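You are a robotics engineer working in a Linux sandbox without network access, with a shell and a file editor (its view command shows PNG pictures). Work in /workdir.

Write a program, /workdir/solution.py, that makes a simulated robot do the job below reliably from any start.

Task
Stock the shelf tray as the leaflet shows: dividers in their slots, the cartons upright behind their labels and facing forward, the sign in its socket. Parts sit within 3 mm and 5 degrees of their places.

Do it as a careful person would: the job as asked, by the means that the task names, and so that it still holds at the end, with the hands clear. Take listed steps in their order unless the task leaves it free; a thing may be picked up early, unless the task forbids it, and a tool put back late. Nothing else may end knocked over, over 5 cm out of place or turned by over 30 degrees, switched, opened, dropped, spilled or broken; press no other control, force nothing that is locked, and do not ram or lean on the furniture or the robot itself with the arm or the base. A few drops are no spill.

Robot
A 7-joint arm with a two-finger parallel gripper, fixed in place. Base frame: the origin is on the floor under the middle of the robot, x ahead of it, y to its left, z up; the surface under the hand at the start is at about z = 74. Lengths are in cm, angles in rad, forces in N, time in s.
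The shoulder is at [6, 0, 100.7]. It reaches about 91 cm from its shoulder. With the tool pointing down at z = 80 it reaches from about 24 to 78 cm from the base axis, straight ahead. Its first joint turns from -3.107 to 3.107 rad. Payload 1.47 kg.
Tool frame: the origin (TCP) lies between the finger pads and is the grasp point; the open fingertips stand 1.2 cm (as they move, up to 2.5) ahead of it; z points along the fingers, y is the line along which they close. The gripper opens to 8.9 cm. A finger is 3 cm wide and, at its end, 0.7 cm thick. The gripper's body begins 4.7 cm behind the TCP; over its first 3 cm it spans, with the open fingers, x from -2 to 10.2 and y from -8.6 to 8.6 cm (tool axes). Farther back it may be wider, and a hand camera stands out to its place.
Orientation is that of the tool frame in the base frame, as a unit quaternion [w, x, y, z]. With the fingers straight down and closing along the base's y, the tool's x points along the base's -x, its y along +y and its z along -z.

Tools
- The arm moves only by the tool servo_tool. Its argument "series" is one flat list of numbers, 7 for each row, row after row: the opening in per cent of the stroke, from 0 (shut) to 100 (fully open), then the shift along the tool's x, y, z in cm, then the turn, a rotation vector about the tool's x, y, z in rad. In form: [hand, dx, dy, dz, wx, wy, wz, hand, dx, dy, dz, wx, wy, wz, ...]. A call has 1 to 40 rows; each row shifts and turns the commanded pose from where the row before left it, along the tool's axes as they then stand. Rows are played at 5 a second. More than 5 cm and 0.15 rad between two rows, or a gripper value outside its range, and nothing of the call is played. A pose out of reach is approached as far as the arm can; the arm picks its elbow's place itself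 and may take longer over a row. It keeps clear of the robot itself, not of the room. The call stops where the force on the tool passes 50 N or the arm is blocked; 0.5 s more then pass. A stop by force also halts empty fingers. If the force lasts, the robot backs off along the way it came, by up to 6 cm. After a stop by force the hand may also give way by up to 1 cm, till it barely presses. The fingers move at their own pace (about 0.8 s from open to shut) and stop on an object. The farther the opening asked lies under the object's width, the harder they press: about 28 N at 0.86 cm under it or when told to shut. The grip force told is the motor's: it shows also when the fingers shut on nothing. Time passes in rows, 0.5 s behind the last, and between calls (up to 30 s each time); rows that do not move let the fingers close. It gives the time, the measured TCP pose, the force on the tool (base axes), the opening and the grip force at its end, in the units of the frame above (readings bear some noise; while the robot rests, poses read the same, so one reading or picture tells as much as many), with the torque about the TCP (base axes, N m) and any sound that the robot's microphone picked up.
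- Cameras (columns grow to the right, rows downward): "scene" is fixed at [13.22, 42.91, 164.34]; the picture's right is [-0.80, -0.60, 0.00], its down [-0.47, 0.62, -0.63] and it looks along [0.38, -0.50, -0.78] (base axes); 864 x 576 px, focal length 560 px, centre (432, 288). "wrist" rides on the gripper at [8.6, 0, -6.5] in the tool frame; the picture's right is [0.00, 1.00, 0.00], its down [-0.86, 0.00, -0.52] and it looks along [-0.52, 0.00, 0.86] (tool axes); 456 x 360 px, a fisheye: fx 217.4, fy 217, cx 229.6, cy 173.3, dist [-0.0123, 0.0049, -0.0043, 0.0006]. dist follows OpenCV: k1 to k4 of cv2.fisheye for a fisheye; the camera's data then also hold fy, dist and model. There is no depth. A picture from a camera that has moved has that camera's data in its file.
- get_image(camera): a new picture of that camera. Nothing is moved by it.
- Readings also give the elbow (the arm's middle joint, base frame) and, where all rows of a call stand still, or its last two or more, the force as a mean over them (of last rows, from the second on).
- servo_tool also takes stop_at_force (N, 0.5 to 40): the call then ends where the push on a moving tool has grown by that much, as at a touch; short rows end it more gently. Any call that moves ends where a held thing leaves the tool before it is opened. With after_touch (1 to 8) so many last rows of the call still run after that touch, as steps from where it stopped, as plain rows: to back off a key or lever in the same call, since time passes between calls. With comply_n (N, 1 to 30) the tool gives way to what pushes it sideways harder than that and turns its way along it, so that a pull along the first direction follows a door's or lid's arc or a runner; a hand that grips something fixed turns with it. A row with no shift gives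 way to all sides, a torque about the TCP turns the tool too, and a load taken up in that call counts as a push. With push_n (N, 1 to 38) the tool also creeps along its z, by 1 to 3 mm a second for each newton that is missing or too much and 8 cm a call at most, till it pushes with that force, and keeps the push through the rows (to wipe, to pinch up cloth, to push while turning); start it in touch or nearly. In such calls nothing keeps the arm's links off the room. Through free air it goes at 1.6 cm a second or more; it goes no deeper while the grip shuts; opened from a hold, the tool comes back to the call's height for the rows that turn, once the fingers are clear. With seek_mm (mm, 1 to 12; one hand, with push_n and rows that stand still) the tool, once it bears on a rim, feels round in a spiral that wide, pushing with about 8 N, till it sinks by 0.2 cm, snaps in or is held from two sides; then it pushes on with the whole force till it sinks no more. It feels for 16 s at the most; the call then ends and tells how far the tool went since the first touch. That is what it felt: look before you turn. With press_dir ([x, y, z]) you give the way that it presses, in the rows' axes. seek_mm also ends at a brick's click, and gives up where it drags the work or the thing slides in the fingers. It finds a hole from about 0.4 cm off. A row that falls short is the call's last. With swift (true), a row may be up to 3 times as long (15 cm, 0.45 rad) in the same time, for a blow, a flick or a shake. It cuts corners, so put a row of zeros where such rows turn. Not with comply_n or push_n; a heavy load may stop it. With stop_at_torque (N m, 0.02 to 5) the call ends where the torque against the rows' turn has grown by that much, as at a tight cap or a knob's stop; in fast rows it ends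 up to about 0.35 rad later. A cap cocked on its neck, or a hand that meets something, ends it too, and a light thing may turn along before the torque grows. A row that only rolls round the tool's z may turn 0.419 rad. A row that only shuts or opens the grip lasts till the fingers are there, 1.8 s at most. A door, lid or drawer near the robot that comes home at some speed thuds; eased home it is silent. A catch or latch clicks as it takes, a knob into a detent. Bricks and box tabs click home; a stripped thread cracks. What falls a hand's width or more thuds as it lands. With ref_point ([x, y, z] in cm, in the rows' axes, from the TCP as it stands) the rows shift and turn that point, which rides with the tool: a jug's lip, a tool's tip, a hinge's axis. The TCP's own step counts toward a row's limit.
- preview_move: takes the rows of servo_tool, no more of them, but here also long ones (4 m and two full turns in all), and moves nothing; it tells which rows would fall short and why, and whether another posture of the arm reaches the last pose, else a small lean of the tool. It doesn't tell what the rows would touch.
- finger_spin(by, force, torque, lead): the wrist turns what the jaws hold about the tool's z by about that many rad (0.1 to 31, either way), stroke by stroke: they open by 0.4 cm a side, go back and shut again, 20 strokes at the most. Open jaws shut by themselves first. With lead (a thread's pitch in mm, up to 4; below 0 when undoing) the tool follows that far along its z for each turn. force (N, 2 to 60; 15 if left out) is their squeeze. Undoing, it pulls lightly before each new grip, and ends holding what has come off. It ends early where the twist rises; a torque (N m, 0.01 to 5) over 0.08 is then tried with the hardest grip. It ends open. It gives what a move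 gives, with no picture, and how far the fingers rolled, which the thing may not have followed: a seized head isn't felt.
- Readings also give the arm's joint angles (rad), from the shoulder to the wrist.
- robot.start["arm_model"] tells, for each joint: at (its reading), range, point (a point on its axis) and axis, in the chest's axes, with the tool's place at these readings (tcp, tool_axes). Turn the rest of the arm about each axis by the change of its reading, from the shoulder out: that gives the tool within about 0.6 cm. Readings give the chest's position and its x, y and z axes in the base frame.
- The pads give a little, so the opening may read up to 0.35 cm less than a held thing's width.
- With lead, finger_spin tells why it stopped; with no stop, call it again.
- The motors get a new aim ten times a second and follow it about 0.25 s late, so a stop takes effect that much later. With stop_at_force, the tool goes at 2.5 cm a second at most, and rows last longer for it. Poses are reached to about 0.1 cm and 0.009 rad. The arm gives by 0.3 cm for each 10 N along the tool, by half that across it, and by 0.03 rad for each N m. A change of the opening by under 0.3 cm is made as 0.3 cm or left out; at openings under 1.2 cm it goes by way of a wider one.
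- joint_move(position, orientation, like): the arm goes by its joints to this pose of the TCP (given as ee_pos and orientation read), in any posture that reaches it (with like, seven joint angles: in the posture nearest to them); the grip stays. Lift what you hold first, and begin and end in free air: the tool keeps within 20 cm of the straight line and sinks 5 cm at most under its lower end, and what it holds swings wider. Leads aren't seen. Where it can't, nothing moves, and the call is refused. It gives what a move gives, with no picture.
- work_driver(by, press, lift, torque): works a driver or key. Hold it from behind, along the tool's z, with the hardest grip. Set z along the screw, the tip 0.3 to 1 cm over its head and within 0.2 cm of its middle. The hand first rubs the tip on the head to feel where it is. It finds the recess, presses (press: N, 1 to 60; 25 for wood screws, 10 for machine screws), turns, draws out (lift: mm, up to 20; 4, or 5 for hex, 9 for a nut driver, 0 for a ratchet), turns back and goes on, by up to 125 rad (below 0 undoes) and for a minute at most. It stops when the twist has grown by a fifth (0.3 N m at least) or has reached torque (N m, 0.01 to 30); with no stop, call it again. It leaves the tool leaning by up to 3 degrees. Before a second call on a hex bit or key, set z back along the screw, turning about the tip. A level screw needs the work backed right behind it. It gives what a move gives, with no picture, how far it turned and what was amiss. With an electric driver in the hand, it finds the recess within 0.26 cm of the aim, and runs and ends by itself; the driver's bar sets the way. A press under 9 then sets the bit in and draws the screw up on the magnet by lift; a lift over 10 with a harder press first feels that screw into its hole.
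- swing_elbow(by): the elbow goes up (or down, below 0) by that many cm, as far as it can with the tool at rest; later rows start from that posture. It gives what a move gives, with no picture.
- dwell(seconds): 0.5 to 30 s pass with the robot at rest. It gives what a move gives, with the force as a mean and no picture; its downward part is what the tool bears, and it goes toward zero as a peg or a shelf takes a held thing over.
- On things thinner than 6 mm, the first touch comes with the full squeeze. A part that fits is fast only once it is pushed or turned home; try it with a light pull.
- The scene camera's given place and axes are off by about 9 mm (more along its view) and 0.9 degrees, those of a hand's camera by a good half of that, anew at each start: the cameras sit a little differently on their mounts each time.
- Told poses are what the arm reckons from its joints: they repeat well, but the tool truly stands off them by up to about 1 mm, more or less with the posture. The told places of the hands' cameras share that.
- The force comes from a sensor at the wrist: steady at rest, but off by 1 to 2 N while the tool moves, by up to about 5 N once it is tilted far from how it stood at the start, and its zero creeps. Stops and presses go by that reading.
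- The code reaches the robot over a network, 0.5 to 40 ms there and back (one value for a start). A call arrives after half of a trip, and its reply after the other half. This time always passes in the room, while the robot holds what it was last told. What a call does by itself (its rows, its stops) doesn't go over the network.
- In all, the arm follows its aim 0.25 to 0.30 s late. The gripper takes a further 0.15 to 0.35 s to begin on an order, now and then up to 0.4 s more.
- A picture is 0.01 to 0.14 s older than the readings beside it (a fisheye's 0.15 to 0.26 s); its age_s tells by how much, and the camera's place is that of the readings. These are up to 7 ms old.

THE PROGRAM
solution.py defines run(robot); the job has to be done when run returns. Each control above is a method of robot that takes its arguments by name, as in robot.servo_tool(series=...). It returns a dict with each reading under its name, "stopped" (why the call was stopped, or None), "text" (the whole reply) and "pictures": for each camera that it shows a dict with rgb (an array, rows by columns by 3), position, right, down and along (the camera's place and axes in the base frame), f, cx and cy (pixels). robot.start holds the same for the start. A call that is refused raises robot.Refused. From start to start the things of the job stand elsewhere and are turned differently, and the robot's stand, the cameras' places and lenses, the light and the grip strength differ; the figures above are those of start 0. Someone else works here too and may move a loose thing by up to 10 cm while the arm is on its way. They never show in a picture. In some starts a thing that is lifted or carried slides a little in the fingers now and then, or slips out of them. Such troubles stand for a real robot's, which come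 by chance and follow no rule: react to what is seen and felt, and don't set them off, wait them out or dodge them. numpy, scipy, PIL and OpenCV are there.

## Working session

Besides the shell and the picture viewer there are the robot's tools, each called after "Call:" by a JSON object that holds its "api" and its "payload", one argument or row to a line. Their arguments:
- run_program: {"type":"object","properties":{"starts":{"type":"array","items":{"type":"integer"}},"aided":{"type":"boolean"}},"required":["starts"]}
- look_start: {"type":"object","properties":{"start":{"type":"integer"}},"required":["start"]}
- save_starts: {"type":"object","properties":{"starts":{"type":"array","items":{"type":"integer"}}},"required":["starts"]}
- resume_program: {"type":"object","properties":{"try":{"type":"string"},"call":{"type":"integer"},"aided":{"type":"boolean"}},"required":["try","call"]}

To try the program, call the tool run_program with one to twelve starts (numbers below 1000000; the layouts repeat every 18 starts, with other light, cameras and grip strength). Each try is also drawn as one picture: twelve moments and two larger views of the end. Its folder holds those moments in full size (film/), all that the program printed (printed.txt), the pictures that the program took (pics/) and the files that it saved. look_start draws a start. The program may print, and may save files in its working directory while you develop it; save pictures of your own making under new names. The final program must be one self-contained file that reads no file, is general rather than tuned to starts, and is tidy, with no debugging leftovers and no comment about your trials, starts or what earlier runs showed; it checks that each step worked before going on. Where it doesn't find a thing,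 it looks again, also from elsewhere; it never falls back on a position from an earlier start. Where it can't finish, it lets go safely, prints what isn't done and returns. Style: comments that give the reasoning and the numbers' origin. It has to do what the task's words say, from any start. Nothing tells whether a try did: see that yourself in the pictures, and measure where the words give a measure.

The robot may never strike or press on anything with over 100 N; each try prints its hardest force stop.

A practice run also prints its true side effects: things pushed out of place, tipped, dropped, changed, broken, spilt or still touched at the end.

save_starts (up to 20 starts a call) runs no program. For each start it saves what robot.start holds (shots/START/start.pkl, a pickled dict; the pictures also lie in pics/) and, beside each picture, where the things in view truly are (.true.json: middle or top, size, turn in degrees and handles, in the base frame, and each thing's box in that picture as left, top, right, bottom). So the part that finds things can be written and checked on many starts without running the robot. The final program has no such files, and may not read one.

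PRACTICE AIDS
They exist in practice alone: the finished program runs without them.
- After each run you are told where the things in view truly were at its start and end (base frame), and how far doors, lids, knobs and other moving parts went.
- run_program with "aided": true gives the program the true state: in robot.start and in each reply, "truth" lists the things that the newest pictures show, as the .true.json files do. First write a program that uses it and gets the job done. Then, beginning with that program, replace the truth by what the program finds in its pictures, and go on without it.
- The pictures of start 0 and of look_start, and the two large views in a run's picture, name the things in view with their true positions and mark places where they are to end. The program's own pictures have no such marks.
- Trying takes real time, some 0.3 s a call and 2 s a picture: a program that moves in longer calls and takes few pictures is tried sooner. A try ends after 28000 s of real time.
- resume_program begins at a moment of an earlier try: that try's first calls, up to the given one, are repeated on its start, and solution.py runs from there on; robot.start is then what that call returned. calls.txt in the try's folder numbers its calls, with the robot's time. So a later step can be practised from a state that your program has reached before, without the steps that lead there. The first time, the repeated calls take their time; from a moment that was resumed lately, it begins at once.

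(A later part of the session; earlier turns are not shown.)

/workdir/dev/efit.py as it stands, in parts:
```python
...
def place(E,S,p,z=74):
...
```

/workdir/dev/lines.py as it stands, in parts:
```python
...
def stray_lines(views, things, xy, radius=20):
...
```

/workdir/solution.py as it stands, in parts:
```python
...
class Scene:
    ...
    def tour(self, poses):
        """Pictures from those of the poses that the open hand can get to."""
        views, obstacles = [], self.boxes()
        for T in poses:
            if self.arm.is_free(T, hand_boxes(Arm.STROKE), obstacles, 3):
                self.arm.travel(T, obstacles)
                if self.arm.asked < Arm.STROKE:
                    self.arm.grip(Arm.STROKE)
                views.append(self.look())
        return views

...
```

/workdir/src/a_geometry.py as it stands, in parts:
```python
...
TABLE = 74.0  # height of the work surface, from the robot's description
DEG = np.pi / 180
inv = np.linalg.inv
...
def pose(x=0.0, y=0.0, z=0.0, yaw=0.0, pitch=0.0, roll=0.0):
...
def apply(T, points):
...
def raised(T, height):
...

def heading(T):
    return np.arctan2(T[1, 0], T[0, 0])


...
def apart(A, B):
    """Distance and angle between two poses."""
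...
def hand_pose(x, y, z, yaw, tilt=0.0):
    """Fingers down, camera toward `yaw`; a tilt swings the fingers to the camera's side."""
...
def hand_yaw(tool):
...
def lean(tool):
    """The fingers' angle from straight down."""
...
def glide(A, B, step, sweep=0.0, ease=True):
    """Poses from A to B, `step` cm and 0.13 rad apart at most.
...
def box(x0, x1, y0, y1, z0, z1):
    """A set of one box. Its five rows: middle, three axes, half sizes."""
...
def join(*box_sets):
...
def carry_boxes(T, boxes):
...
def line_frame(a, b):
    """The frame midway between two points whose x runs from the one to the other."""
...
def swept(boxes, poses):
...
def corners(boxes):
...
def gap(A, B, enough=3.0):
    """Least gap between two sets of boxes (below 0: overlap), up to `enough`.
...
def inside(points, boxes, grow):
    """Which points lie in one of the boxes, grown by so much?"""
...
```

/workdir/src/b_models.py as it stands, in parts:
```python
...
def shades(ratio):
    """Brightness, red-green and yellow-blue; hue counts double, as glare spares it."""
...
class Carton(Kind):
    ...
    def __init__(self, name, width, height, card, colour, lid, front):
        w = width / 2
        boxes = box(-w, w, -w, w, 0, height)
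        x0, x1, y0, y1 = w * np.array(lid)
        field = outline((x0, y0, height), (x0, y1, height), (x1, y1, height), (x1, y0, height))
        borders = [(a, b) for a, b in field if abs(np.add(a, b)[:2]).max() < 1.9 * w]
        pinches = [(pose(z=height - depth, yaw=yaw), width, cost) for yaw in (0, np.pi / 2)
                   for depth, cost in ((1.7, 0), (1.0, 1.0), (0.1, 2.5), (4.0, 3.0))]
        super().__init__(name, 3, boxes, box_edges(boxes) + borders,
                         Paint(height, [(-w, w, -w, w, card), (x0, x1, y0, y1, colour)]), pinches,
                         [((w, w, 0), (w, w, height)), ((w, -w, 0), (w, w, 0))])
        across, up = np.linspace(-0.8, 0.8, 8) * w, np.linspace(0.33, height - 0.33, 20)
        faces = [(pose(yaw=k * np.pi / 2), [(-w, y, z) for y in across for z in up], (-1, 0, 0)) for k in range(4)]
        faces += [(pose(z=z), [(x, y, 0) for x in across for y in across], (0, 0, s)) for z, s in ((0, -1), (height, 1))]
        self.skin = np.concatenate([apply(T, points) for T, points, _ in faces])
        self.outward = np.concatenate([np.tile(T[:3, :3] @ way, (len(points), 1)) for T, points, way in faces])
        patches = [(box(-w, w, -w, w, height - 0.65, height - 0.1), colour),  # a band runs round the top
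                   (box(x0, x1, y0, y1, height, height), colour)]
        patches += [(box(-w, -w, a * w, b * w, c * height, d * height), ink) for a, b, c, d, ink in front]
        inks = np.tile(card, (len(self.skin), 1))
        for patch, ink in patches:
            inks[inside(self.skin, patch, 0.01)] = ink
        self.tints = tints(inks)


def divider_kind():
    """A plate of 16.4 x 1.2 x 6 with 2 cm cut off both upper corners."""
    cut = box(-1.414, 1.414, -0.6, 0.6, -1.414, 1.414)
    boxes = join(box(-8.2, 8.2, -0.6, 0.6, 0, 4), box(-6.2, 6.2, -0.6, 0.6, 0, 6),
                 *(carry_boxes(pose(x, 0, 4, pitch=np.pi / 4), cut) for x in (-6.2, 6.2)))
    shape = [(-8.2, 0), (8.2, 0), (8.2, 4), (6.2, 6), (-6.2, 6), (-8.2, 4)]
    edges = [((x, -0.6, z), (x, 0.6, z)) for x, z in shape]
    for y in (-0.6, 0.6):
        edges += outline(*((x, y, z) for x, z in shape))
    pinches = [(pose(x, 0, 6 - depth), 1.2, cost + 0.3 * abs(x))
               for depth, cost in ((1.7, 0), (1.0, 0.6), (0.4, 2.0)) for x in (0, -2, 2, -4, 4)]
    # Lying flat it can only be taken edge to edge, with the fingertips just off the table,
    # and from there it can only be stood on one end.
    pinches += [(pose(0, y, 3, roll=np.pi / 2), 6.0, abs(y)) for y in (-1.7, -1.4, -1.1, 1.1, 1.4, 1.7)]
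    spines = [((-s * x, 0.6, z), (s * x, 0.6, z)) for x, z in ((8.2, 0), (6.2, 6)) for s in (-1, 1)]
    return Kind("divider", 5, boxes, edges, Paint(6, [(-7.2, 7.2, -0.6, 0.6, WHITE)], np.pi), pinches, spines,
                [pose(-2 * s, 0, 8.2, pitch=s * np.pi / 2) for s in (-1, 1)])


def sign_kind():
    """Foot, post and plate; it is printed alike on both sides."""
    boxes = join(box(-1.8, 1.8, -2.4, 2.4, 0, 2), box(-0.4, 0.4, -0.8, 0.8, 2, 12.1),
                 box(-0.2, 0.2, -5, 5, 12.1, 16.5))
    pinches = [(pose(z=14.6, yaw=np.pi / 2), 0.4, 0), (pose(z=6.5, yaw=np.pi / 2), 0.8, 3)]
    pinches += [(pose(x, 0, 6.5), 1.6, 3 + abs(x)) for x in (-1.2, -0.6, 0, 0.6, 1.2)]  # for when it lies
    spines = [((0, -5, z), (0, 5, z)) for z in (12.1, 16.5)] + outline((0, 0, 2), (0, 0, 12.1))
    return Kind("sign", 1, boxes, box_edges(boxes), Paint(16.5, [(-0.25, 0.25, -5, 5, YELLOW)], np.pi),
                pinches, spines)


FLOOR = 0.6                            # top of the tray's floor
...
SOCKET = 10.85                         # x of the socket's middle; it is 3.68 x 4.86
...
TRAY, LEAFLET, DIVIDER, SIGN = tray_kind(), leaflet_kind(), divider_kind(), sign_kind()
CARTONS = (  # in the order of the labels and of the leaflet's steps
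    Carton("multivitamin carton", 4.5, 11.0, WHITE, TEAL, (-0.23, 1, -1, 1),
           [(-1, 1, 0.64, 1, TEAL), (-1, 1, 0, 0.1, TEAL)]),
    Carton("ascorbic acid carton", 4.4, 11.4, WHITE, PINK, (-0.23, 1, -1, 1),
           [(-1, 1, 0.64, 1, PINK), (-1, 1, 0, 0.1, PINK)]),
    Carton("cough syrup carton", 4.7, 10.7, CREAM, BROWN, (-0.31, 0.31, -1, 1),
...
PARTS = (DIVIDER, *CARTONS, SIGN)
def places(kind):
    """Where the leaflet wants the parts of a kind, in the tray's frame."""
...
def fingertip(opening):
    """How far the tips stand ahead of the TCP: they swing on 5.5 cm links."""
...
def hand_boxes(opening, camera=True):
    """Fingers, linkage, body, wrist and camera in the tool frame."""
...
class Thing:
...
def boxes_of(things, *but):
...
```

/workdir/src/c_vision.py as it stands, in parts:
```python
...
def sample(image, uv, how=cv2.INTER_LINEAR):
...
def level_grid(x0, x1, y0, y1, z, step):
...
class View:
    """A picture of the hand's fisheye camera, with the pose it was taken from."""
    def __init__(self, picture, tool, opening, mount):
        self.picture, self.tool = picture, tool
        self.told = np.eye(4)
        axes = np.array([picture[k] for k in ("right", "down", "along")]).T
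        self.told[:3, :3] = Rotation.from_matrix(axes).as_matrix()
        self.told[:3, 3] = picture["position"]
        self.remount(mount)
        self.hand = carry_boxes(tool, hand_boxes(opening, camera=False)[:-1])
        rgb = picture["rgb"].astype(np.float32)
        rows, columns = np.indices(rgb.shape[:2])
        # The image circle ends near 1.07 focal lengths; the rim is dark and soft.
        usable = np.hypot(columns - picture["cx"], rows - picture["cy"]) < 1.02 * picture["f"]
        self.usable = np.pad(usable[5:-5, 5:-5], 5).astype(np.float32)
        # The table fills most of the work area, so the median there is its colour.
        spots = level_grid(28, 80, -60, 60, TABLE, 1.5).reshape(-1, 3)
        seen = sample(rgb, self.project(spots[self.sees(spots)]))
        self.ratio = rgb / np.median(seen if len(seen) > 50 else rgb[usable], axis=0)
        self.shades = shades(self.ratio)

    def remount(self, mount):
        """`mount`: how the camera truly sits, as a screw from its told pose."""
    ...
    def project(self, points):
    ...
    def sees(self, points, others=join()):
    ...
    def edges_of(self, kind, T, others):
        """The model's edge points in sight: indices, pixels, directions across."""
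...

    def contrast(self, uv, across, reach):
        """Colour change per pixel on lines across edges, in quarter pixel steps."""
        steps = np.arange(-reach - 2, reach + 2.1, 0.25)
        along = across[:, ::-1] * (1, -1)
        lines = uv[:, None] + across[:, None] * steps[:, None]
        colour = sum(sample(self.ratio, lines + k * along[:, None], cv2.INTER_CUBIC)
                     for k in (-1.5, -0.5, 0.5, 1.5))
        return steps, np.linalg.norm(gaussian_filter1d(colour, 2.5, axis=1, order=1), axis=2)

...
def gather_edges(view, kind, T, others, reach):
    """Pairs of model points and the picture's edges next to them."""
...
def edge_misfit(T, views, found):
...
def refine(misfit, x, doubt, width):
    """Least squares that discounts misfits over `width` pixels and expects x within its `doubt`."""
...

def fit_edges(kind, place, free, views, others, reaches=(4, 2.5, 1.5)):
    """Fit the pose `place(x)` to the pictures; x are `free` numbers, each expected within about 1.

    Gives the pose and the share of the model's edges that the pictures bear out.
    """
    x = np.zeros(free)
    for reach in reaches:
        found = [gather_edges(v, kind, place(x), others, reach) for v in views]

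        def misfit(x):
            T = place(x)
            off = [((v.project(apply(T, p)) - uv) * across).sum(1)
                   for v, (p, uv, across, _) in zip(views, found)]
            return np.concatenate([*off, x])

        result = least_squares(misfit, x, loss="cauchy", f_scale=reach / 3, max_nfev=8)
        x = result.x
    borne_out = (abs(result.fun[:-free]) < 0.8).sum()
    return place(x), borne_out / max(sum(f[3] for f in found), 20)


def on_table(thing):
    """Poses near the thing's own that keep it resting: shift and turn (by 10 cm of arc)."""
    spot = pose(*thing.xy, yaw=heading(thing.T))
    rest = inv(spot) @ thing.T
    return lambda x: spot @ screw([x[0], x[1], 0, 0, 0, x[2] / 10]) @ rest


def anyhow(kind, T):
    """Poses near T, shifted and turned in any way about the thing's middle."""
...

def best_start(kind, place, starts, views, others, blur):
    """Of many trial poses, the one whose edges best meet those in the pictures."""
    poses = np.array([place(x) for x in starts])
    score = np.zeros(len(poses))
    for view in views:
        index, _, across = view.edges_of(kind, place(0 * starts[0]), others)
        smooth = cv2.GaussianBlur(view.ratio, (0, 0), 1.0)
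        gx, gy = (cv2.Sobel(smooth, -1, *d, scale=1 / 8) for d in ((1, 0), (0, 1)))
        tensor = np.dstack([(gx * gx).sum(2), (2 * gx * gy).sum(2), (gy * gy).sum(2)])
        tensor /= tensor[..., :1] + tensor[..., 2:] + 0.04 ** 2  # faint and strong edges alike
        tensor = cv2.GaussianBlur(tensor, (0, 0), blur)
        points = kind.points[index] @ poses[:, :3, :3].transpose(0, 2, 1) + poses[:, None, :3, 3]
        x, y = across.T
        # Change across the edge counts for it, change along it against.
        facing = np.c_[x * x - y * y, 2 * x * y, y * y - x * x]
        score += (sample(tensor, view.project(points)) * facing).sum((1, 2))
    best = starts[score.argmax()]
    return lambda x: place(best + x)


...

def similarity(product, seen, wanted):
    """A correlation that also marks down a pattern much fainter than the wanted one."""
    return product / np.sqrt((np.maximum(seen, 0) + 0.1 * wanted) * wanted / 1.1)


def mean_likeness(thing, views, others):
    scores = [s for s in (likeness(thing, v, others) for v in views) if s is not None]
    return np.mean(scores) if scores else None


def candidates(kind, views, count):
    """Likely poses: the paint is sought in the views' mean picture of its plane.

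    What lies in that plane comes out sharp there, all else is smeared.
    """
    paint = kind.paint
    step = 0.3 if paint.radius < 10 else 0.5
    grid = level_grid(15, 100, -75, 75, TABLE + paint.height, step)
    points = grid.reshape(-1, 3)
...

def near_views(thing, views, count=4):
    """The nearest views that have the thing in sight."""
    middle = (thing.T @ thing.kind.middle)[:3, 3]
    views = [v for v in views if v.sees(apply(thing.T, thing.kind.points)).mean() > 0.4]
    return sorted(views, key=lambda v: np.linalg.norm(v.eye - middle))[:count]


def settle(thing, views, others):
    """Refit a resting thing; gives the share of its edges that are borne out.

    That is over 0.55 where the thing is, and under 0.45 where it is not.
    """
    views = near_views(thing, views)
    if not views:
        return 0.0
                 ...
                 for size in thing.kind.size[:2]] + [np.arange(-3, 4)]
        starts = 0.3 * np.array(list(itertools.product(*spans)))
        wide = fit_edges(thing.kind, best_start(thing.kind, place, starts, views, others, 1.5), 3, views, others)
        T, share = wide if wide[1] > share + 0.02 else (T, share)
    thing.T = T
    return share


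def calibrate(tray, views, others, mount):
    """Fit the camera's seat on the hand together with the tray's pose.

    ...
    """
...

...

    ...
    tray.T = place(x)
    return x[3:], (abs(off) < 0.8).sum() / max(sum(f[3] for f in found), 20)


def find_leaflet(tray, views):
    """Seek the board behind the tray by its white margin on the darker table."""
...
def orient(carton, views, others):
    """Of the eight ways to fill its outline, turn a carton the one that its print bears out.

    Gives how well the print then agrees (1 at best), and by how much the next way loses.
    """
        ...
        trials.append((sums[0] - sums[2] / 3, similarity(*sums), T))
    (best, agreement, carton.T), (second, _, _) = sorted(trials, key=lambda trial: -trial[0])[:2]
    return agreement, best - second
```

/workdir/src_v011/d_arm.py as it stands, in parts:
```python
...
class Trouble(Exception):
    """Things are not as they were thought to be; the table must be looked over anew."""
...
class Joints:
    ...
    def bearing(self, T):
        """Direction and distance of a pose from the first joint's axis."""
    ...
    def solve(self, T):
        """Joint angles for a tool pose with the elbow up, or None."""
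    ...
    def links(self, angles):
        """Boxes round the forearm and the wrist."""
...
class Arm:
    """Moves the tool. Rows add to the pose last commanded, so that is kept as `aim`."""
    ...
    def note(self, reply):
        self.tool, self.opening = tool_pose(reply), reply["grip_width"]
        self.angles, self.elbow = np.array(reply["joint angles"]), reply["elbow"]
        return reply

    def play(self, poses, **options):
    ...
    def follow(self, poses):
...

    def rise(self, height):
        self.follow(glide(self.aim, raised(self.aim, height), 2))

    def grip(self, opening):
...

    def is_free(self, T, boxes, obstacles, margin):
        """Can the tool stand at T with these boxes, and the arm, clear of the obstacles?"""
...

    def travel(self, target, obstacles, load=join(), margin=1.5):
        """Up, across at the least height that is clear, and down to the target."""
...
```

```bash
cd /workdir && python - <<'E'
s=open('src/b_models.py').read()
s=s.replace('''for depth, cost in ((1.7, 0), (1.0, 1.0), (0.1, 2.5), (4.0, 3.0))]''','''for depth, cost in ((1.7, 0), (4.0, 0.6), (1.0, 1.0), (0.1, 2.5))]''')
s=s.replace('''1.2, cost + 0.3 * abs(x))
''','''1.2, cost)
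''')
s=s.replace('''6.0, abs(y)) for y in (-1.7, -1.4, -1.1, 1.1, 1.4, 1.7)]''','''6.0, 0) for y in (-1.7, 1.7)]''')
s=s.replace('''np.pi / 2), 0.8, 3)]''','''np.pi / 2), 0.8, 1.5)]''').replace('1.6, 3 + abs(x))','1.6, 1.5 + abs(x))')
open('src/b_models.py','w').write(s)

s=open('src/c_vision.py').read()
a=s.index('def best_start('); b=s.index('def similarity(')
s=s[:a]+'''def edge_score(kind, poses, views, others, blur):
    """For each of many poses that lie close together: how well its edges meet those in the pictures."""
    turns, score = poses[:, :3, :3].transpose(0, 2, 1), np.zeros(len(poses))
    for view in views:
        index = view.edges_of(kind, poses[len(poses) // 2], others)[0]
        points = kind.points[index] @ turns + poses[:, None, :3, 3]
        score += (view.support(points, kind.ways[index] @ turns, blur) - 0.15).sum(1)  # 0.15 is chance
    return score


'''+s[b:]
a=s.index('def mean_likeness('); b=s.index('def candidates(')
s=s[:a]+s[b:]
s=s.replace('''        self.shades = shades(self.ratio)
''','''        self.shades, self.grains = shades(self.ratio), {}
''')
s=s.replace('''    def contrast(self''','''    def grain(self, blur):
        """On the picture's edges, faint and strong alike, a unit vector at twice their normal's angle."""
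        if blur not in self.grains:
            smooth = cv2.GaussianBlur(self.ratio, (0, 0), 1.0)
            gx, gy = (cv2.Sobel(smooth, -1, *d, scale=1 / 8) for d in ((1, 0), (0, 1)))
            xx, xy, yy = (gx * gx).sum(2), (gx * gy).sum(2), (gy * gy).sum(2)
            weight = self.usable / (cv2.dilate(xx + yy, np.ones((5, 5))) + 0.03 ** 2)
            self.grains[blur] = cv2.GaussianBlur(np.dstack([(xx - yy) * weight, 2 * xy * weight]), (0, 0), blur)
        return self.grains[blur]

    def support(self, points, ways, blur):
        """1 where an edge of the picture runs through the point that way, -1 where one crosses it."""
        uv = self.project(points)
        way, grain = self.project(points + 0.01 * ways) - uv, sample(self.grain(blur), uv)
        x, y = way[..., 0], way[..., 1]
        return (grain[..., 0] * (y * y - x * x) - grain[..., 1] * 2 * x * y) / (x * x + y * y + 1e-12)

    def contrast(self''')
a=s.index('def fit_edges('); b=s.index('def on_table(')
s=s[:a]+'''def borne_out(misfits, found):
    """The share of the edge points in sight that have an edge of the picture within 0.8 pixels."""
    return (abs(misfits) < 0.8).sum() / max(sum(in_sight for *_, in_sight in found), 20)


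def fit_edges(kind, place, free, views, others, reaches=(4, 2.5, 1.5)):
    """Fit the pose `place(x)` to the pictures; x are `free` numbers, each expected within about 1.

    Gives the pose and the share of the model's edges that the pictures bear out.
    """
    x = np.zeros(free)
    for reach in reaches:
        found = [gather_edges(v, kind, place(x), others, reach) for v in views]
        x = refine(lambda x, found=found: edge_misfit(place(x), views, found), x, np.ones(free), reach / 3)
    return place(x), borne_out(edge_misfit(place(x), views, found), found)


'''+s[b:]
s=s.replace('''        starts = 0.3 * np.array(list(itertools.product(*spans)))
        wide = fit_edges(thing.kind, best_start(thing.kind, place, starts, views, others, 1.5), 3, views, others)
''','''        starts = 0.3 * np.array(list(itertools.product(*spans)))
        start = starts[edge_score(thing.kind, np.array([place(x) for x in starts]), views, others, 1.5).argmax()]
        wide = fit_edges(thing.kind, lambda x: place(start + x), 3, views, others)
''')
s=s.replace('''    return x[3:], (abs(off) < 0.8).sum() / max(sum(f[3] for f in found), 20)''','''    return x[3:], borne_out(off, found)''')
s+='''def stray_lines(views, things, xy):
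    """Straight edges round a spot that no known thing explains, as pairs of points; the surest first.

    A line in one picture leaves the heights of its two ends open. The other pictures decide them.
    """
    known, lines = boxes_of(things), []
    grid = level_grid(xy[0] - 20, xy[0] + 20, xy[1] - 20, xy[1] + 20, TABLE + 5, 0.12).astype(np.float32)
    along = np.linspace(0.05, 0.95, 12)[:, None]
    heights = TABLE + np.mgrid[0.3:18:0.3, 0.3:18:0.3].reshape(2, -1, 1)
    views = [v for v in views if v.sees(grid[::40, ::40].reshape(-1, 3)).mean() > 0.2]
    views = sorted(views, key=lambda v: np.linalg.norm(v.eye[:2] - xy))[:10]
    for view in views[:4]:
        flat = sample(view.ratio.min(2), view.project(grid))  # free of the fisheye's bend
        segments = cv2.createLineSegmentDetector().detect((130 * flat).clip(0, 255).astype(np.uint8))[0]
        explained = np.zeros_like(view.usable)
        for thing in things:
            for u, v in view.edges_of(thing.kind, thing.T, boxes_of(things, thing))[1].round().astype(int):
                cv2.circle(explained, (int(u), int(v)), 3, 1, -1)
        for ends in [] if segments is None else sample(grid, segments.reshape(-1, 2, 2)):
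            points = ends[0] + along * (ends[1] - ends[0])
            if np.linalg.norm(ends[1] - ends[0]) < 3.5 or not view.sees(points).all():
                continue
            if sample(explained, view.project(points)).mean() > 0.8:
                continue
            a, b = view.eye + (ends - view.eye)[:, None] * (heights - view.eye[2]) / (TABLE + 5 - view.eye[2])
            length = np.linalg.norm(b - a, axis=1)
            points, ways = a[:, None] + along * (b - a)[:, None], (b - a)[:, None]
            score = sum(v.support(points, ways, 0.8).mean(1).clip(0) ** 2 for v in views if v is not view)
            score = score * (length < 17)  # no part has a longer edge
            k = score.argmax()
            if inside(points[k], known, 0.4).mean() < 0.5 and points[k, :, 2].max() > TABLE + 0.7:
                lines.append((score[k] * min(length[k], 9), a[k], b[k]))
    return [line[1:] for line in sorted(lines, key=lambda line: -line[0])]


def hang(kind, line, views, others):
    """The two best poses that have one of the thing's long edges on this line."""
    frame, trials = line_frame(*line), []
    for spine, roll in itertools.product(kind.spines, range(0, 360, 8)):
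        spare = np.linalg.norm(spine[1] - spine[0]) - np.linalg.norm(line[1] - line[0])
        rolled = pose(roll=roll * DEG) @ inv(line_frame(*spine))
        poses = np.array([frame @ pose(x) @ rolled for x in np.arange(-abs(spare) / 2 - 0.5, abs(spare) / 2 + 0.6, 0.3)])
        if spare > -1 and corners(swept(kind.boxes, poses[[0, -1]]))[..., 2].reshape(2, -1).min(1).max() > TABLE - 1:
            score = edge_score(kind, poses, views, others, 0.8)
            trials.append((score.max(), poses[score.argmax()]))
    return [T for _, T in sorted(trials, key=lambda trial: -trial[0])[:2]]


'''
open('src/c_vision.py','w').write(s)

s=open('src/d_arm.py').read()
s=s.replace('''        self.angles, self.elbow = np.array(reply["joint angles"]), reply["elbow"]
''','''        self.angles, self.elbow = np.array(reply["joint angles"]), reply["elbow"]
        self.wrench = np.array([reply["ft_force"], np.multiply(reply["ft_torque"], 100)])  # N and N cm
''')
s=s.replace('''    def rise(self, height):
        self.follow(glide(self.aim, raised(self.aim, height), 2))
''','''    def probe(self):
        """Press lightly on what was touched and rise off it; gives the force and torque that it pushed back with."""
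        touch = self.aim
        self.follow([raised(touch, -0.3)] * 3)
        pressed = self.wrench
        self.follow([raised(touch, 0.7)] * 3)
        return pressed - self.wrench

    def back_off(self, distance):
        self.follow(glide(self.aim, backed(self.aim, distance), 2))
''')
open('src/d_arm.py','w').write(s)

s=open('src/a_geometry.py').read()
s=s.replace('''def heading(T):''','''def backed(tool, distance):
    """The tool moved up, but only along its pads, so that they clear what is between them."""
    way = np.array([0, 0, 1]) - tool[2, 1] * tool[:3, 1]
    return pose(*(distance * way / np.linalg.norm(way))) @ tool


def heading(T):''')
open('src/a_geometry.py','w').write(s)
E
cat > src/e_scene.py <<'E'
# ------------------------------------------------------------------- scene

GROUND = box(10, 120, -90, 90, TABLE - 5, TABLE)
HIGH = TABLE + 29  # the leaflet, at 26.5, is the tallest thing
ALL_ROUND = np.array([-140, -70, 0, 70, 140]) * DEG


class Scene:
    """What stands where, kept up to date with the hand camera."""

    def __init__(self, arm):
        self.arm, self.mount = arm, np.zeros(6)
        self.tray, self.leaflet, self.parts = None, None, []
        self.surveys, self.calibrated = 0, False
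        self.last_seen = []  # spots where parts went missing

    def boxes(self, *but):
        return boxes_of([self.tray, self.leaflet, *self.parts], *but)

    def missing(self):
        return [kind for kind in PARTS if sum(t.kind is kind for t in self.parts) < kind.count]

    def lose(self, thing, xy):
        self.parts.remove(thing)
        self.last_seen.append(xy)

    def in_tray(self, xy):
        x, y, _ = apply(inv(self.tray.T), (*xy, TABLE))
        return bool((abs(x) < 8.3 and abs(y) < 14.6) or np.hypot(x - SOCKET, y) < 1)

    def look(self):
        picture = self.arm.picture()
        return View(picture, self.arm.tool, self.arm.opening, self.mount)

    def tour(self, poses):
        """Pictures from those of the poses that the open hand can get to."""
        views, obstacles = [], self.boxes()
        for T in poses:
            if self.arm.is_free(T, hand_boxes(Arm.STROKE), obstacles, 3):
                self.arm.travel(T, obstacles)
                if self.arm.asked < Arm.STROKE:
                    self.arm.grip(Arm.STROKE)
                views.append(self.look())
        return views

    def overview(self):
        """Two arcs of views that cover the arm's reach; each time from new places."""
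        self.surveys += 1
        shift, (x, y, _) = 11 * np.sin(2.4 * (self.surveys - 1)), self.arm.joints.points[0]
        poses = []
        for reach, tilt, azimuths in ((56, 35, (-44, -22, 0, 22, 44)), (42, 8, (48, 24, 0, -24, -48))):
            for azimuth in np.add(azimuths, shift) * DEG:
                poses.append(hand_pose(x + reach * np.cos(azimuth), y + reach * np.sin(azimuth),
                                       HIGH, azimuth, tilt * DEG))
        return self.tour(poses)

    def round_about(self, xy, yaws=ALL_ROUND, height=22, tilt=10 * DEG):
        """Pictures of a spot of the table from these sides. At 22 the hand clears every part."""
        poses = []
        for yaw in yaws:
            T = hand_pose(0, 0, TABLE + height, yaw, tilt)
            eye, along = apply(T, (8.6, 0, -6.5)), T[:3, :3] @ (-0.52, 0, 0.86)  # as the camera is mounted
            T[:2, 3] = xy - (eye + along * (TABLE + 4 - eye[2]) / along[2])[:2]
            poses.append(T)
        return self.tour(poses)

    def survey(self):
        """Look the table over: find the tray and the leaflet, and account for every part."""
        views = self.overview()
        if not (self.tray and self.follow_tray(views, 0.4)):
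            self.find_tray(views)
        leaflet, share = find_leaflet(self.tray, views)
        if share > 0.5:
            self.leaflet = leaflet
        elif not self.leaflet:
            raise Trouble("the leaflet was not found")
        close = self.round_about(self.tray.xy)
        views += close
        if self.calibrated:
            self.follow_tray(close, 0.1)
        else:
            self.seat_camera(self.tray, close + near_views(self.tray, views[:-len(close)]), views)
        for thing in list(self.parts):
            # A divider can't stray in its slot, and cartons would hide it there.
            if not (thing.kind is DIVIDER and thing.home is not None) and not self.confirm(thing, views):
                self.lose(thing, thing.xy)
        self.search(views)
        if not self.calibrated and not self.missing():  # only now is it safe to fly low
            low = self.round_about(self.tray.xy, -ALL_ROUND, 11)
            self.calibrated = self.seat_camera(self.tray, close + low, views + low)
            for thing in self.parts:
                self.confirm(thing, views)
        for carton in [t for t in self.parts if not t.faced]:
            self.find_front(carton)

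    def move_tray(self, T):
        for thing in self.parts:
            if self.in_tray(thing.xy):
                thing.T = T @ inv(self.tray.T) @ thing.T
        self.tray.T = T

    def follow_tray(self, views, noise):
        """Refit the tray, which is loose; a change within the fit's noise is not taken over."""
        tray = Thing(TRAY, self.tray.T)
        found = settle(tray, views, self.boxes(self.tray), 5) > 0.5
        shift, turn = apart(tray.T, self.tray.T)
        if found and shift + 10 * turn > noise:
            self.move_tray(tray.T)
        return found

    def seat_camera(self, tray, views, all_views):
        tray = Thing(TRAY, tray.T)
        mount, share = calibrate(tray, views, self.boxes(self.tray), self.mount)
        if share > 0.6:
            self.tray, self.mount = self.tray or tray, mount
            self.move_tray(tray.T)
        for view in all_views + views:
            view.remount(self.mount)
        return share > 0.6

    def find_tray(self, views):
        self.calibrated = False
        for tray in candidates(TRAY, views, 4):
            near = near_views(tray, views, 7)
            if near and self.seat_camera(tray, near, views):
                return
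        raise Trouble("the tray was not found")

    def read_print(self, thing, views):
        """How well a carton's print agrees; where it clearly shows the front, that is taken over."""
        if thing.kind not in CARTONS:
            return 1.0
        T, agreement, lead = orient(thing, near_views(thing, views, 6), self.boxes(thing))
        if lead > 3 or not thing.faced:  # the smallest mark, the honeycomb, gives 3 in one good view
            thing.T, thing.faced = T, lead > 3
        return agreement

    def confirm(self, thing, views):
        """Is it still about there? If so, its pose is brought up to date."""
        before, faced = thing.T, thing.faced
        if settle(thing, views, self.boxes(thing)) > 0.5:
            shift, turn = apart(before, thing.T)
            if thing.kind in CARTONS and (shift > 1 or turn > 10 * DEG):
                thing.faced = False  # once moved, it may have been turned by any angle
            if self.read_print(thing, views) > 0.3:
                return True
        thing.T, thing.faced = before, faced
        return False

    def admit(self, found, views):
        """Add the best of these (share of edges, thing) to the parts; gives whether there were any."""
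        count = len(self.parts)
        rated = [(share * self.read_print(thing, views), thing) for share, thing in found if share > 0.55]
        for rating, thing in sorted(rated, key=lambda r: -r[0]):
            # It must rest on something, and not inside it.
            if rating > 0.42 and thing.kind in self.missing() and abs(gap(thing.boxes, join(self.boxes(), GROUND))) < 0.35:
                self.parts.append(thing)
        return len(self.parts) > count

    def search(self, views):
        """Seek the parts that are not accounted for: first upright, then any way up."""
        while self.missing() and self.search_upright(views):
            pass  # each find explains what hid another
        spots = self.last_seen[::-1] + [np.array([x, y]) for x in (42, 68) for y in (0, -32, 32)]
        for xy in spots:
            if self.missing():
                views += self.round_about(xy, ALL_ROUND + 15 * DEG * np.sin(self.surveys))
                self.search_upright(views)
            while self.missing() and self.search_fallen(views, xy):
                pass
        if not self.missing():
            self.last_seen = []

    def search_upright(self, views):
        found = []
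        for kind in self.missing():
            for thing in [Thing(kind, self.tray.T @ P) for P in places(kind)] + candidates(kind, views, kind.count + 3):
                thing.T[2, 3] = TABLE + FLOOR * self.in_tray(thing.xy)
                if gap(thing.boxes, self.boxes()) > -1:
                    found.append((settle(thing, views, self.boxes()), thing))
        return self.admit(found, views)

    def search_fallen(self, views, xy):
        things, found = [self.tray, self.leaflet, *self.parts], []
        for line in stray_lines(views, things, xy)[:8]:
            near = views_of(np.linspace(*line, 5), views, 6)
            others = boxes_of(t for t in things if np.linalg.norm(t.xy - line[0][:2]) < 35)
            for kind in self.missing() if len(near) > 2 else []:
                for start in hang(kind, line, near, others):
                    T, share = fit_edges(kind, anyhow(kind, start), 6, near, others)
                    found.append((share, Thing(kind, T)))
        return self.admit(found, views)

    def find_front(self, carton):
        """The cough carton's lid looks alike both ways round, so its sides must be seen."""
        views = []
        for yaw in heading(carton.T) + np.array([0, 180, 40, 220, -40, 140]) * DEG:
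            if not carton.faced:
                views += self.round_about(carton.xy, [yaw], tilt=0)
                self.read_print(carton, views)

    def check_round(self, view, xy, but):
        """Make sure that the loose parts in plain sight near a spot have not been moved."""
        for thing in self.parts:
            if thing is not but and thing.home is None and np.linalg.norm(thing.xy - xy) < 15:
                self.check(thing, view, 60, 0.4)

    def check(self, thing, view, enough, least):
        """If `enough` of its edge points are in sight, at `least` this share must be where expected."""
        others = self.boxes(thing)
        if len(view.edges_of(thing.kind, thing.T, others)[0]) > enough:
            T, share = fit_edges(thing.kind, on_table(thing), 3, [view], others)
            if share < least or apart(T, thing.T)[0] > 0.6:
                raise Trouble(f"a {thing.kind.name} is not where it was")


E
python - <<'E'
s=open('/workdir/src/c_vision.py').read()
a=s.index('def near_views('); b=s.index('def settle(')
s=s[:a]+'''def views_of(points, views, count):
    """The nearest views that have these points in sight."""
    views = [v for v in views if v.sees(points).mean() > 0.4]
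    return sorted(views, key=lambda v: np.linalg.norm(v.eye - points.mean(0)))[:count]


def near_views(thing, views, count=4):
    return views_of(apply(thing.T, thing.kind.points), views, count)


'''+s[b:]
s=s.replace('def settle(thing, views, others):','def settle(thing, views, others, count=4):').replace('    views = near_views(thing, views)\n','    views = near_views(thing, views, count)\n')
s=s.replace('''    """Of the eight ways to fill its outline, turn a carton the one that its print bears out.

    Gives how well the print then agrees (1 at best), and by how much the next way loses.''','''    """Of the eight ways in which a carton can fill its outline, the one that its print bears out.

    Gives that pose, how well the print then agrees (1 at best), and its lead over the next way.''')
s=s.replace("(best, agreement, carton.T), (second","(best, agreement, T), (second").replace("return agreement, best - second","return T, agreement, best - second")
open('/workdir/src/c_vision.py','w').write(s)
E
cat > src/f_plan.py <<'E'
# ---------------------------------------------------------------- planning

Grasp = namedtuple("Grasp", "T width lever cost")  # T: the tool; lever: pinch to middle; in the thing's frame
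Move = namedtuple("Move", "cost thing grasp opening goal")
SLACKS = (1.1, 0.75, 0.5, 0.35, 0.22)  # room to leave beside each pad; two rows of cartons are only 1.75 apart
STEEPEST = 62 * DEG                    # lets a lying thing be turned upright in one grip


@functools.lru_cache(None)
def grasps(kind):
    """All ways to take a thing, with the pads 1.4 cm past the point of the pinch."""
    found = []
    for (frame, width, cost), yaw, tilt in itertools.product(kind.pinches, (0, np.pi), range(-180, 180, 12)):
        T = frame @ hand_pose(0, 0, 0, yaw, tilt * DEG) @ pose(z=1.4 - fingertip(width))
        if gap(carry_boxes(T, hand_boxes(width + 2 * SLACKS[-1])), kind.boxes) > 0.2:
            found.append(Grasp(T, width, (kind.middle - frame)[:3, 3], cost))
    return found


def room(T, opening, obstacles):
    """The hand's least clearance on its way down to T."""
    return gap(swept(hand_boxes(opening), [backed(T, h) for h in (0, 3, 6, 10)]), obstacles, 1.0)


def widest(T, width, obstacles):
    """The opening that leaves the fingers as much room outside as inside, and that room."""
    slack, outside = max(((s, room(T, width + 2 * s, obstacles)) for s in SLACKS), key=min)
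    return width + 2 * slack, min(slack, outside)


class Planner:
    """Chooses how to take a thing and where to put it, so that the hand touches nothing else."""

    def __init__(self, scene):
        self.scene, self.arm = scene, scene.arm
        self.area = None

    def strain(self, T, obstacles):
        """A cost for the arm's posture at T and at carrying height over it; endless if out of reach."""
        cost = 0.0
        for height in (0, 14):
            angles = self.arm.posture(raised(T, height), obstacles)
            if angles is None:
                return np.inf
            cost += 1.5 * max(0, 0.4 - angles[5])  # a straight wrist has to whirl round to lean sideways
        return cost

    def best_move(self, thing, goals, without=()):
        """The best way to bring a thing to one of the goals, or None."""
        obstacles = join(self.scene.boxes(thing, *without), GROUND)
        loose = boxes_of(self.scene.parts, thing, *without)
        goals = [G for G in goals if gap(carry_boxes(G, thing.kind.boxes), loose) > -0.05]
        ways = grasps(thing.kind)

        def awkward(T, grasp):
            """Leaning costs, and so does a weight that hangs to the side of the pinch."""
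            leaning = lean(T @ grasp.T)
            return 2 * leaning ** 2 + 0.25 * np.linalg.norm(T[:2, :3] @ grasp.lever) if leaning < STEEPEST else np.inf

        @functools.lru_cache(None)
        def picking(number):
            grasp = ways[number]
            pick, tight = thing.T @ grasp.T, grasp.width + 2 * SLACKS[-1]
            if room(pick, tight, join(obstacles, thing.boxes)) < 0.17:
                return np.inf, None
            opening, spare = widest(pick, grasp.width, obstacles)
            return 3 * (1 - spare) + self.strain(pick, obstacles), opening

        best = Move(np.inf, thing, None, None, None)
        options = [(grasp.cost + awkward(thing.T, grasp) + awkward(goal, grasp), number, goal)
                   for number, grasp in enumerate(ways) if lean(thing.T @ grasp.T) < STEEPEST for goal in goals]
        for cost, number, goal in sorted(options, key=lambda option: option[0]):
            if cost >= best.cost:
                break
            grasp, (pick_cost, opening) = ways[number], picking(number)
            put = goal @ grasp.T
            spare = room(put, grasp.width + 2 * SLACKS[-1], obstacles) if cost + pick_cost < best.cost else -1
            if spare > 0.05:
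                # The camera sees best from the far side, and the wrist is then far from its limit.
                cost += pick_cost + 2 * max(0, 0.6 - spare) + 6 * max(0, 0.3 - spare) + 0.2 * (1 - np.cos(hand_yaw(put)))
                cost += self.strain(put, obstacles) if cost < best.cost else 0
                if cost < best.cost:
                    best = Move(cost, thing, grasp, opening, goal)
        return best if best.grasp else None

    def free_spots(self, thing):
        """Roomy spots within easy reach. The table is known to lie between the things first found."""
        if self.area is None:
            feet = corners(self.scene.boxes(self.scene.leaflet)).reshape(-1, 3)
            self.area = ConvexHull(feet[feet[:, 2] < TABLE + 1, :2]).equations
        spots = level_grid(25, 75, -60, 60, TABLE, 2.5).reshape(-1, 3)
        spots = spots[(spots[:, :2] @ self.area[:, :2].T + self.area[:, 2]).max(1) < -2.5]
        obstacles, post = self.scene.boxes(thing), box(0, 0.1, 0, 0.1, 0, 15)
        ranked = []
        for spot in (pose(*s) for s in spots):
            clear = gap(carry_boxes(spot, post), obstacles, 9)
            if clear > 4.5 and 32 < self.arm.joints.bearing(spot)[1] < 62:
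                ranked.append((0.04 * np.linalg.norm(spot[:2, 3] - thing.xy) - clear, spot))
        chosen = []
        for _, spot in sorted(ranked, key=lambda r: r[0]):
            if all(apart(spot, other)[0] > 6 for other in chosen):
                chosen.append(spot)
        return chosen[:6]

    def parkings(self, thing):
        """Spot by spot, the poses in which a thing may be left: upright first."""
        spots, obstacles = self.free_spots(thing), self.scene.boxes(thing)
        for stand, spot in itertools.product((pose(), *thing.kind.stands), spots):
            goals = [spot @ pose(yaw=turn * DEG) @ stand for turn in sorted(range(-180, 180, 30), key=abs)]
            yield [G for G in goals if gap(carry_boxes(G, thing.kind.boxes), obstacles) > 1.5]

    def park(self, thing, wanted=lambda parked: True, without=()):
        """A move to a free spot, such that `wanted` holds of the thing standing there."""
        for goals in self.parkings(thing):
            while move := self.best_move(thing, goals, without):
                if wanted(Thing(thing.kind, move.goal)):
                    return move
                goals = [G for G in goals if G is not move.goal]
        return None

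    def fits(self, hold, goal):
        """Can the held thing be set down at the goal as it sits in the fingers?"""
        T, obstacles = goal @ inv(hold.T), join(self.scene.boxes(hold.thing), GROUND)
        return (lean(T) < STEEPEST and room(T, hold.width + 2 * SLACKS[-1], obstacles) > 0
                and self.strain(T, obstacles) < np.inf)

    def refuge(self, hold, first):
        """Where to set down a held thing that can't be brought to its goal, or None."""
        goals = itertools.chain(first, itertools.chain.from_iterable(self.parkings(hold.thing)))
        return next((G for G in goals if self.fits(hold, G)), None)

    def toward(self, things, goals, without=()):
        """Bring one of the things to a goal, or else to a free spot where it can be taken anew."""
        moves = [m for m in (self.best_move(t, goals, without) for t in things if t.upright) if m]
        if moves:
            return min(moves, key=lambda m: m.cost)
        for thing in things:
            def wanted(parked, thing=thing):
                return not thing.upright or (parked.upright and self.best_move(parked, goals, [thing, *without]))

            if move := self.park(thing, wanted, without):
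                return move
        return None

    def next_move(self, things, goals, movable):
        """A move toward having one of the things at a goal; if need be, of what is in the way."""
        if move := self.toward(things, goals):
            return move
        spots = [t.xy for t in things] + [G[:2, 3] for G in goals]
        blockers = sorted((t for t in movable if t not in things),
                          key=lambda t: np.linalg.norm(spots - t.xy, axis=1).min())[:5]
        for cleared in [[t] for t in blockers] + [blockers]:
            if self.toward(things, goals, cleared):
                for blocker in cleared:
                    if move := self.park(blocker, lambda parked: np.linalg.norm(spots - parked.xy, axis=1).min() > 12):
                        return move
        return None


E
python - <<'E'
s=open('/workdir/src/d_arm.py').read()
a=s.index('    def is_free('); b=s.index('    def travel(')
s=s[:a]+'''    def posture(self, T, obstacles):
        """The joint angles for the tool at T, if it is in reach with the arm clear of the obstacles."""
        angles = self.joints.solve(T)
        return angles if angles is not None and gap(self.joints.links(angles), obstacles) > 1 else None

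'''+s[b:]
open('/workdir/src/d_arm.py','w').write(s)
s=open('/workdir/src/e_scene.py').read()
s=s.replace('''            if self.arm.is_free(T, hand_boxes(Arm.STROKE), obstacles, 3):
''','''            if gap(carry_boxes(T, hand_boxes(Arm.STROKE)), obstacles) >= 3 and self.arm.posture(T, obstacles) is not None:
''')
open('/workdir/src/e_scene.py','w').write(s)
E
```

```text
(no output)
```

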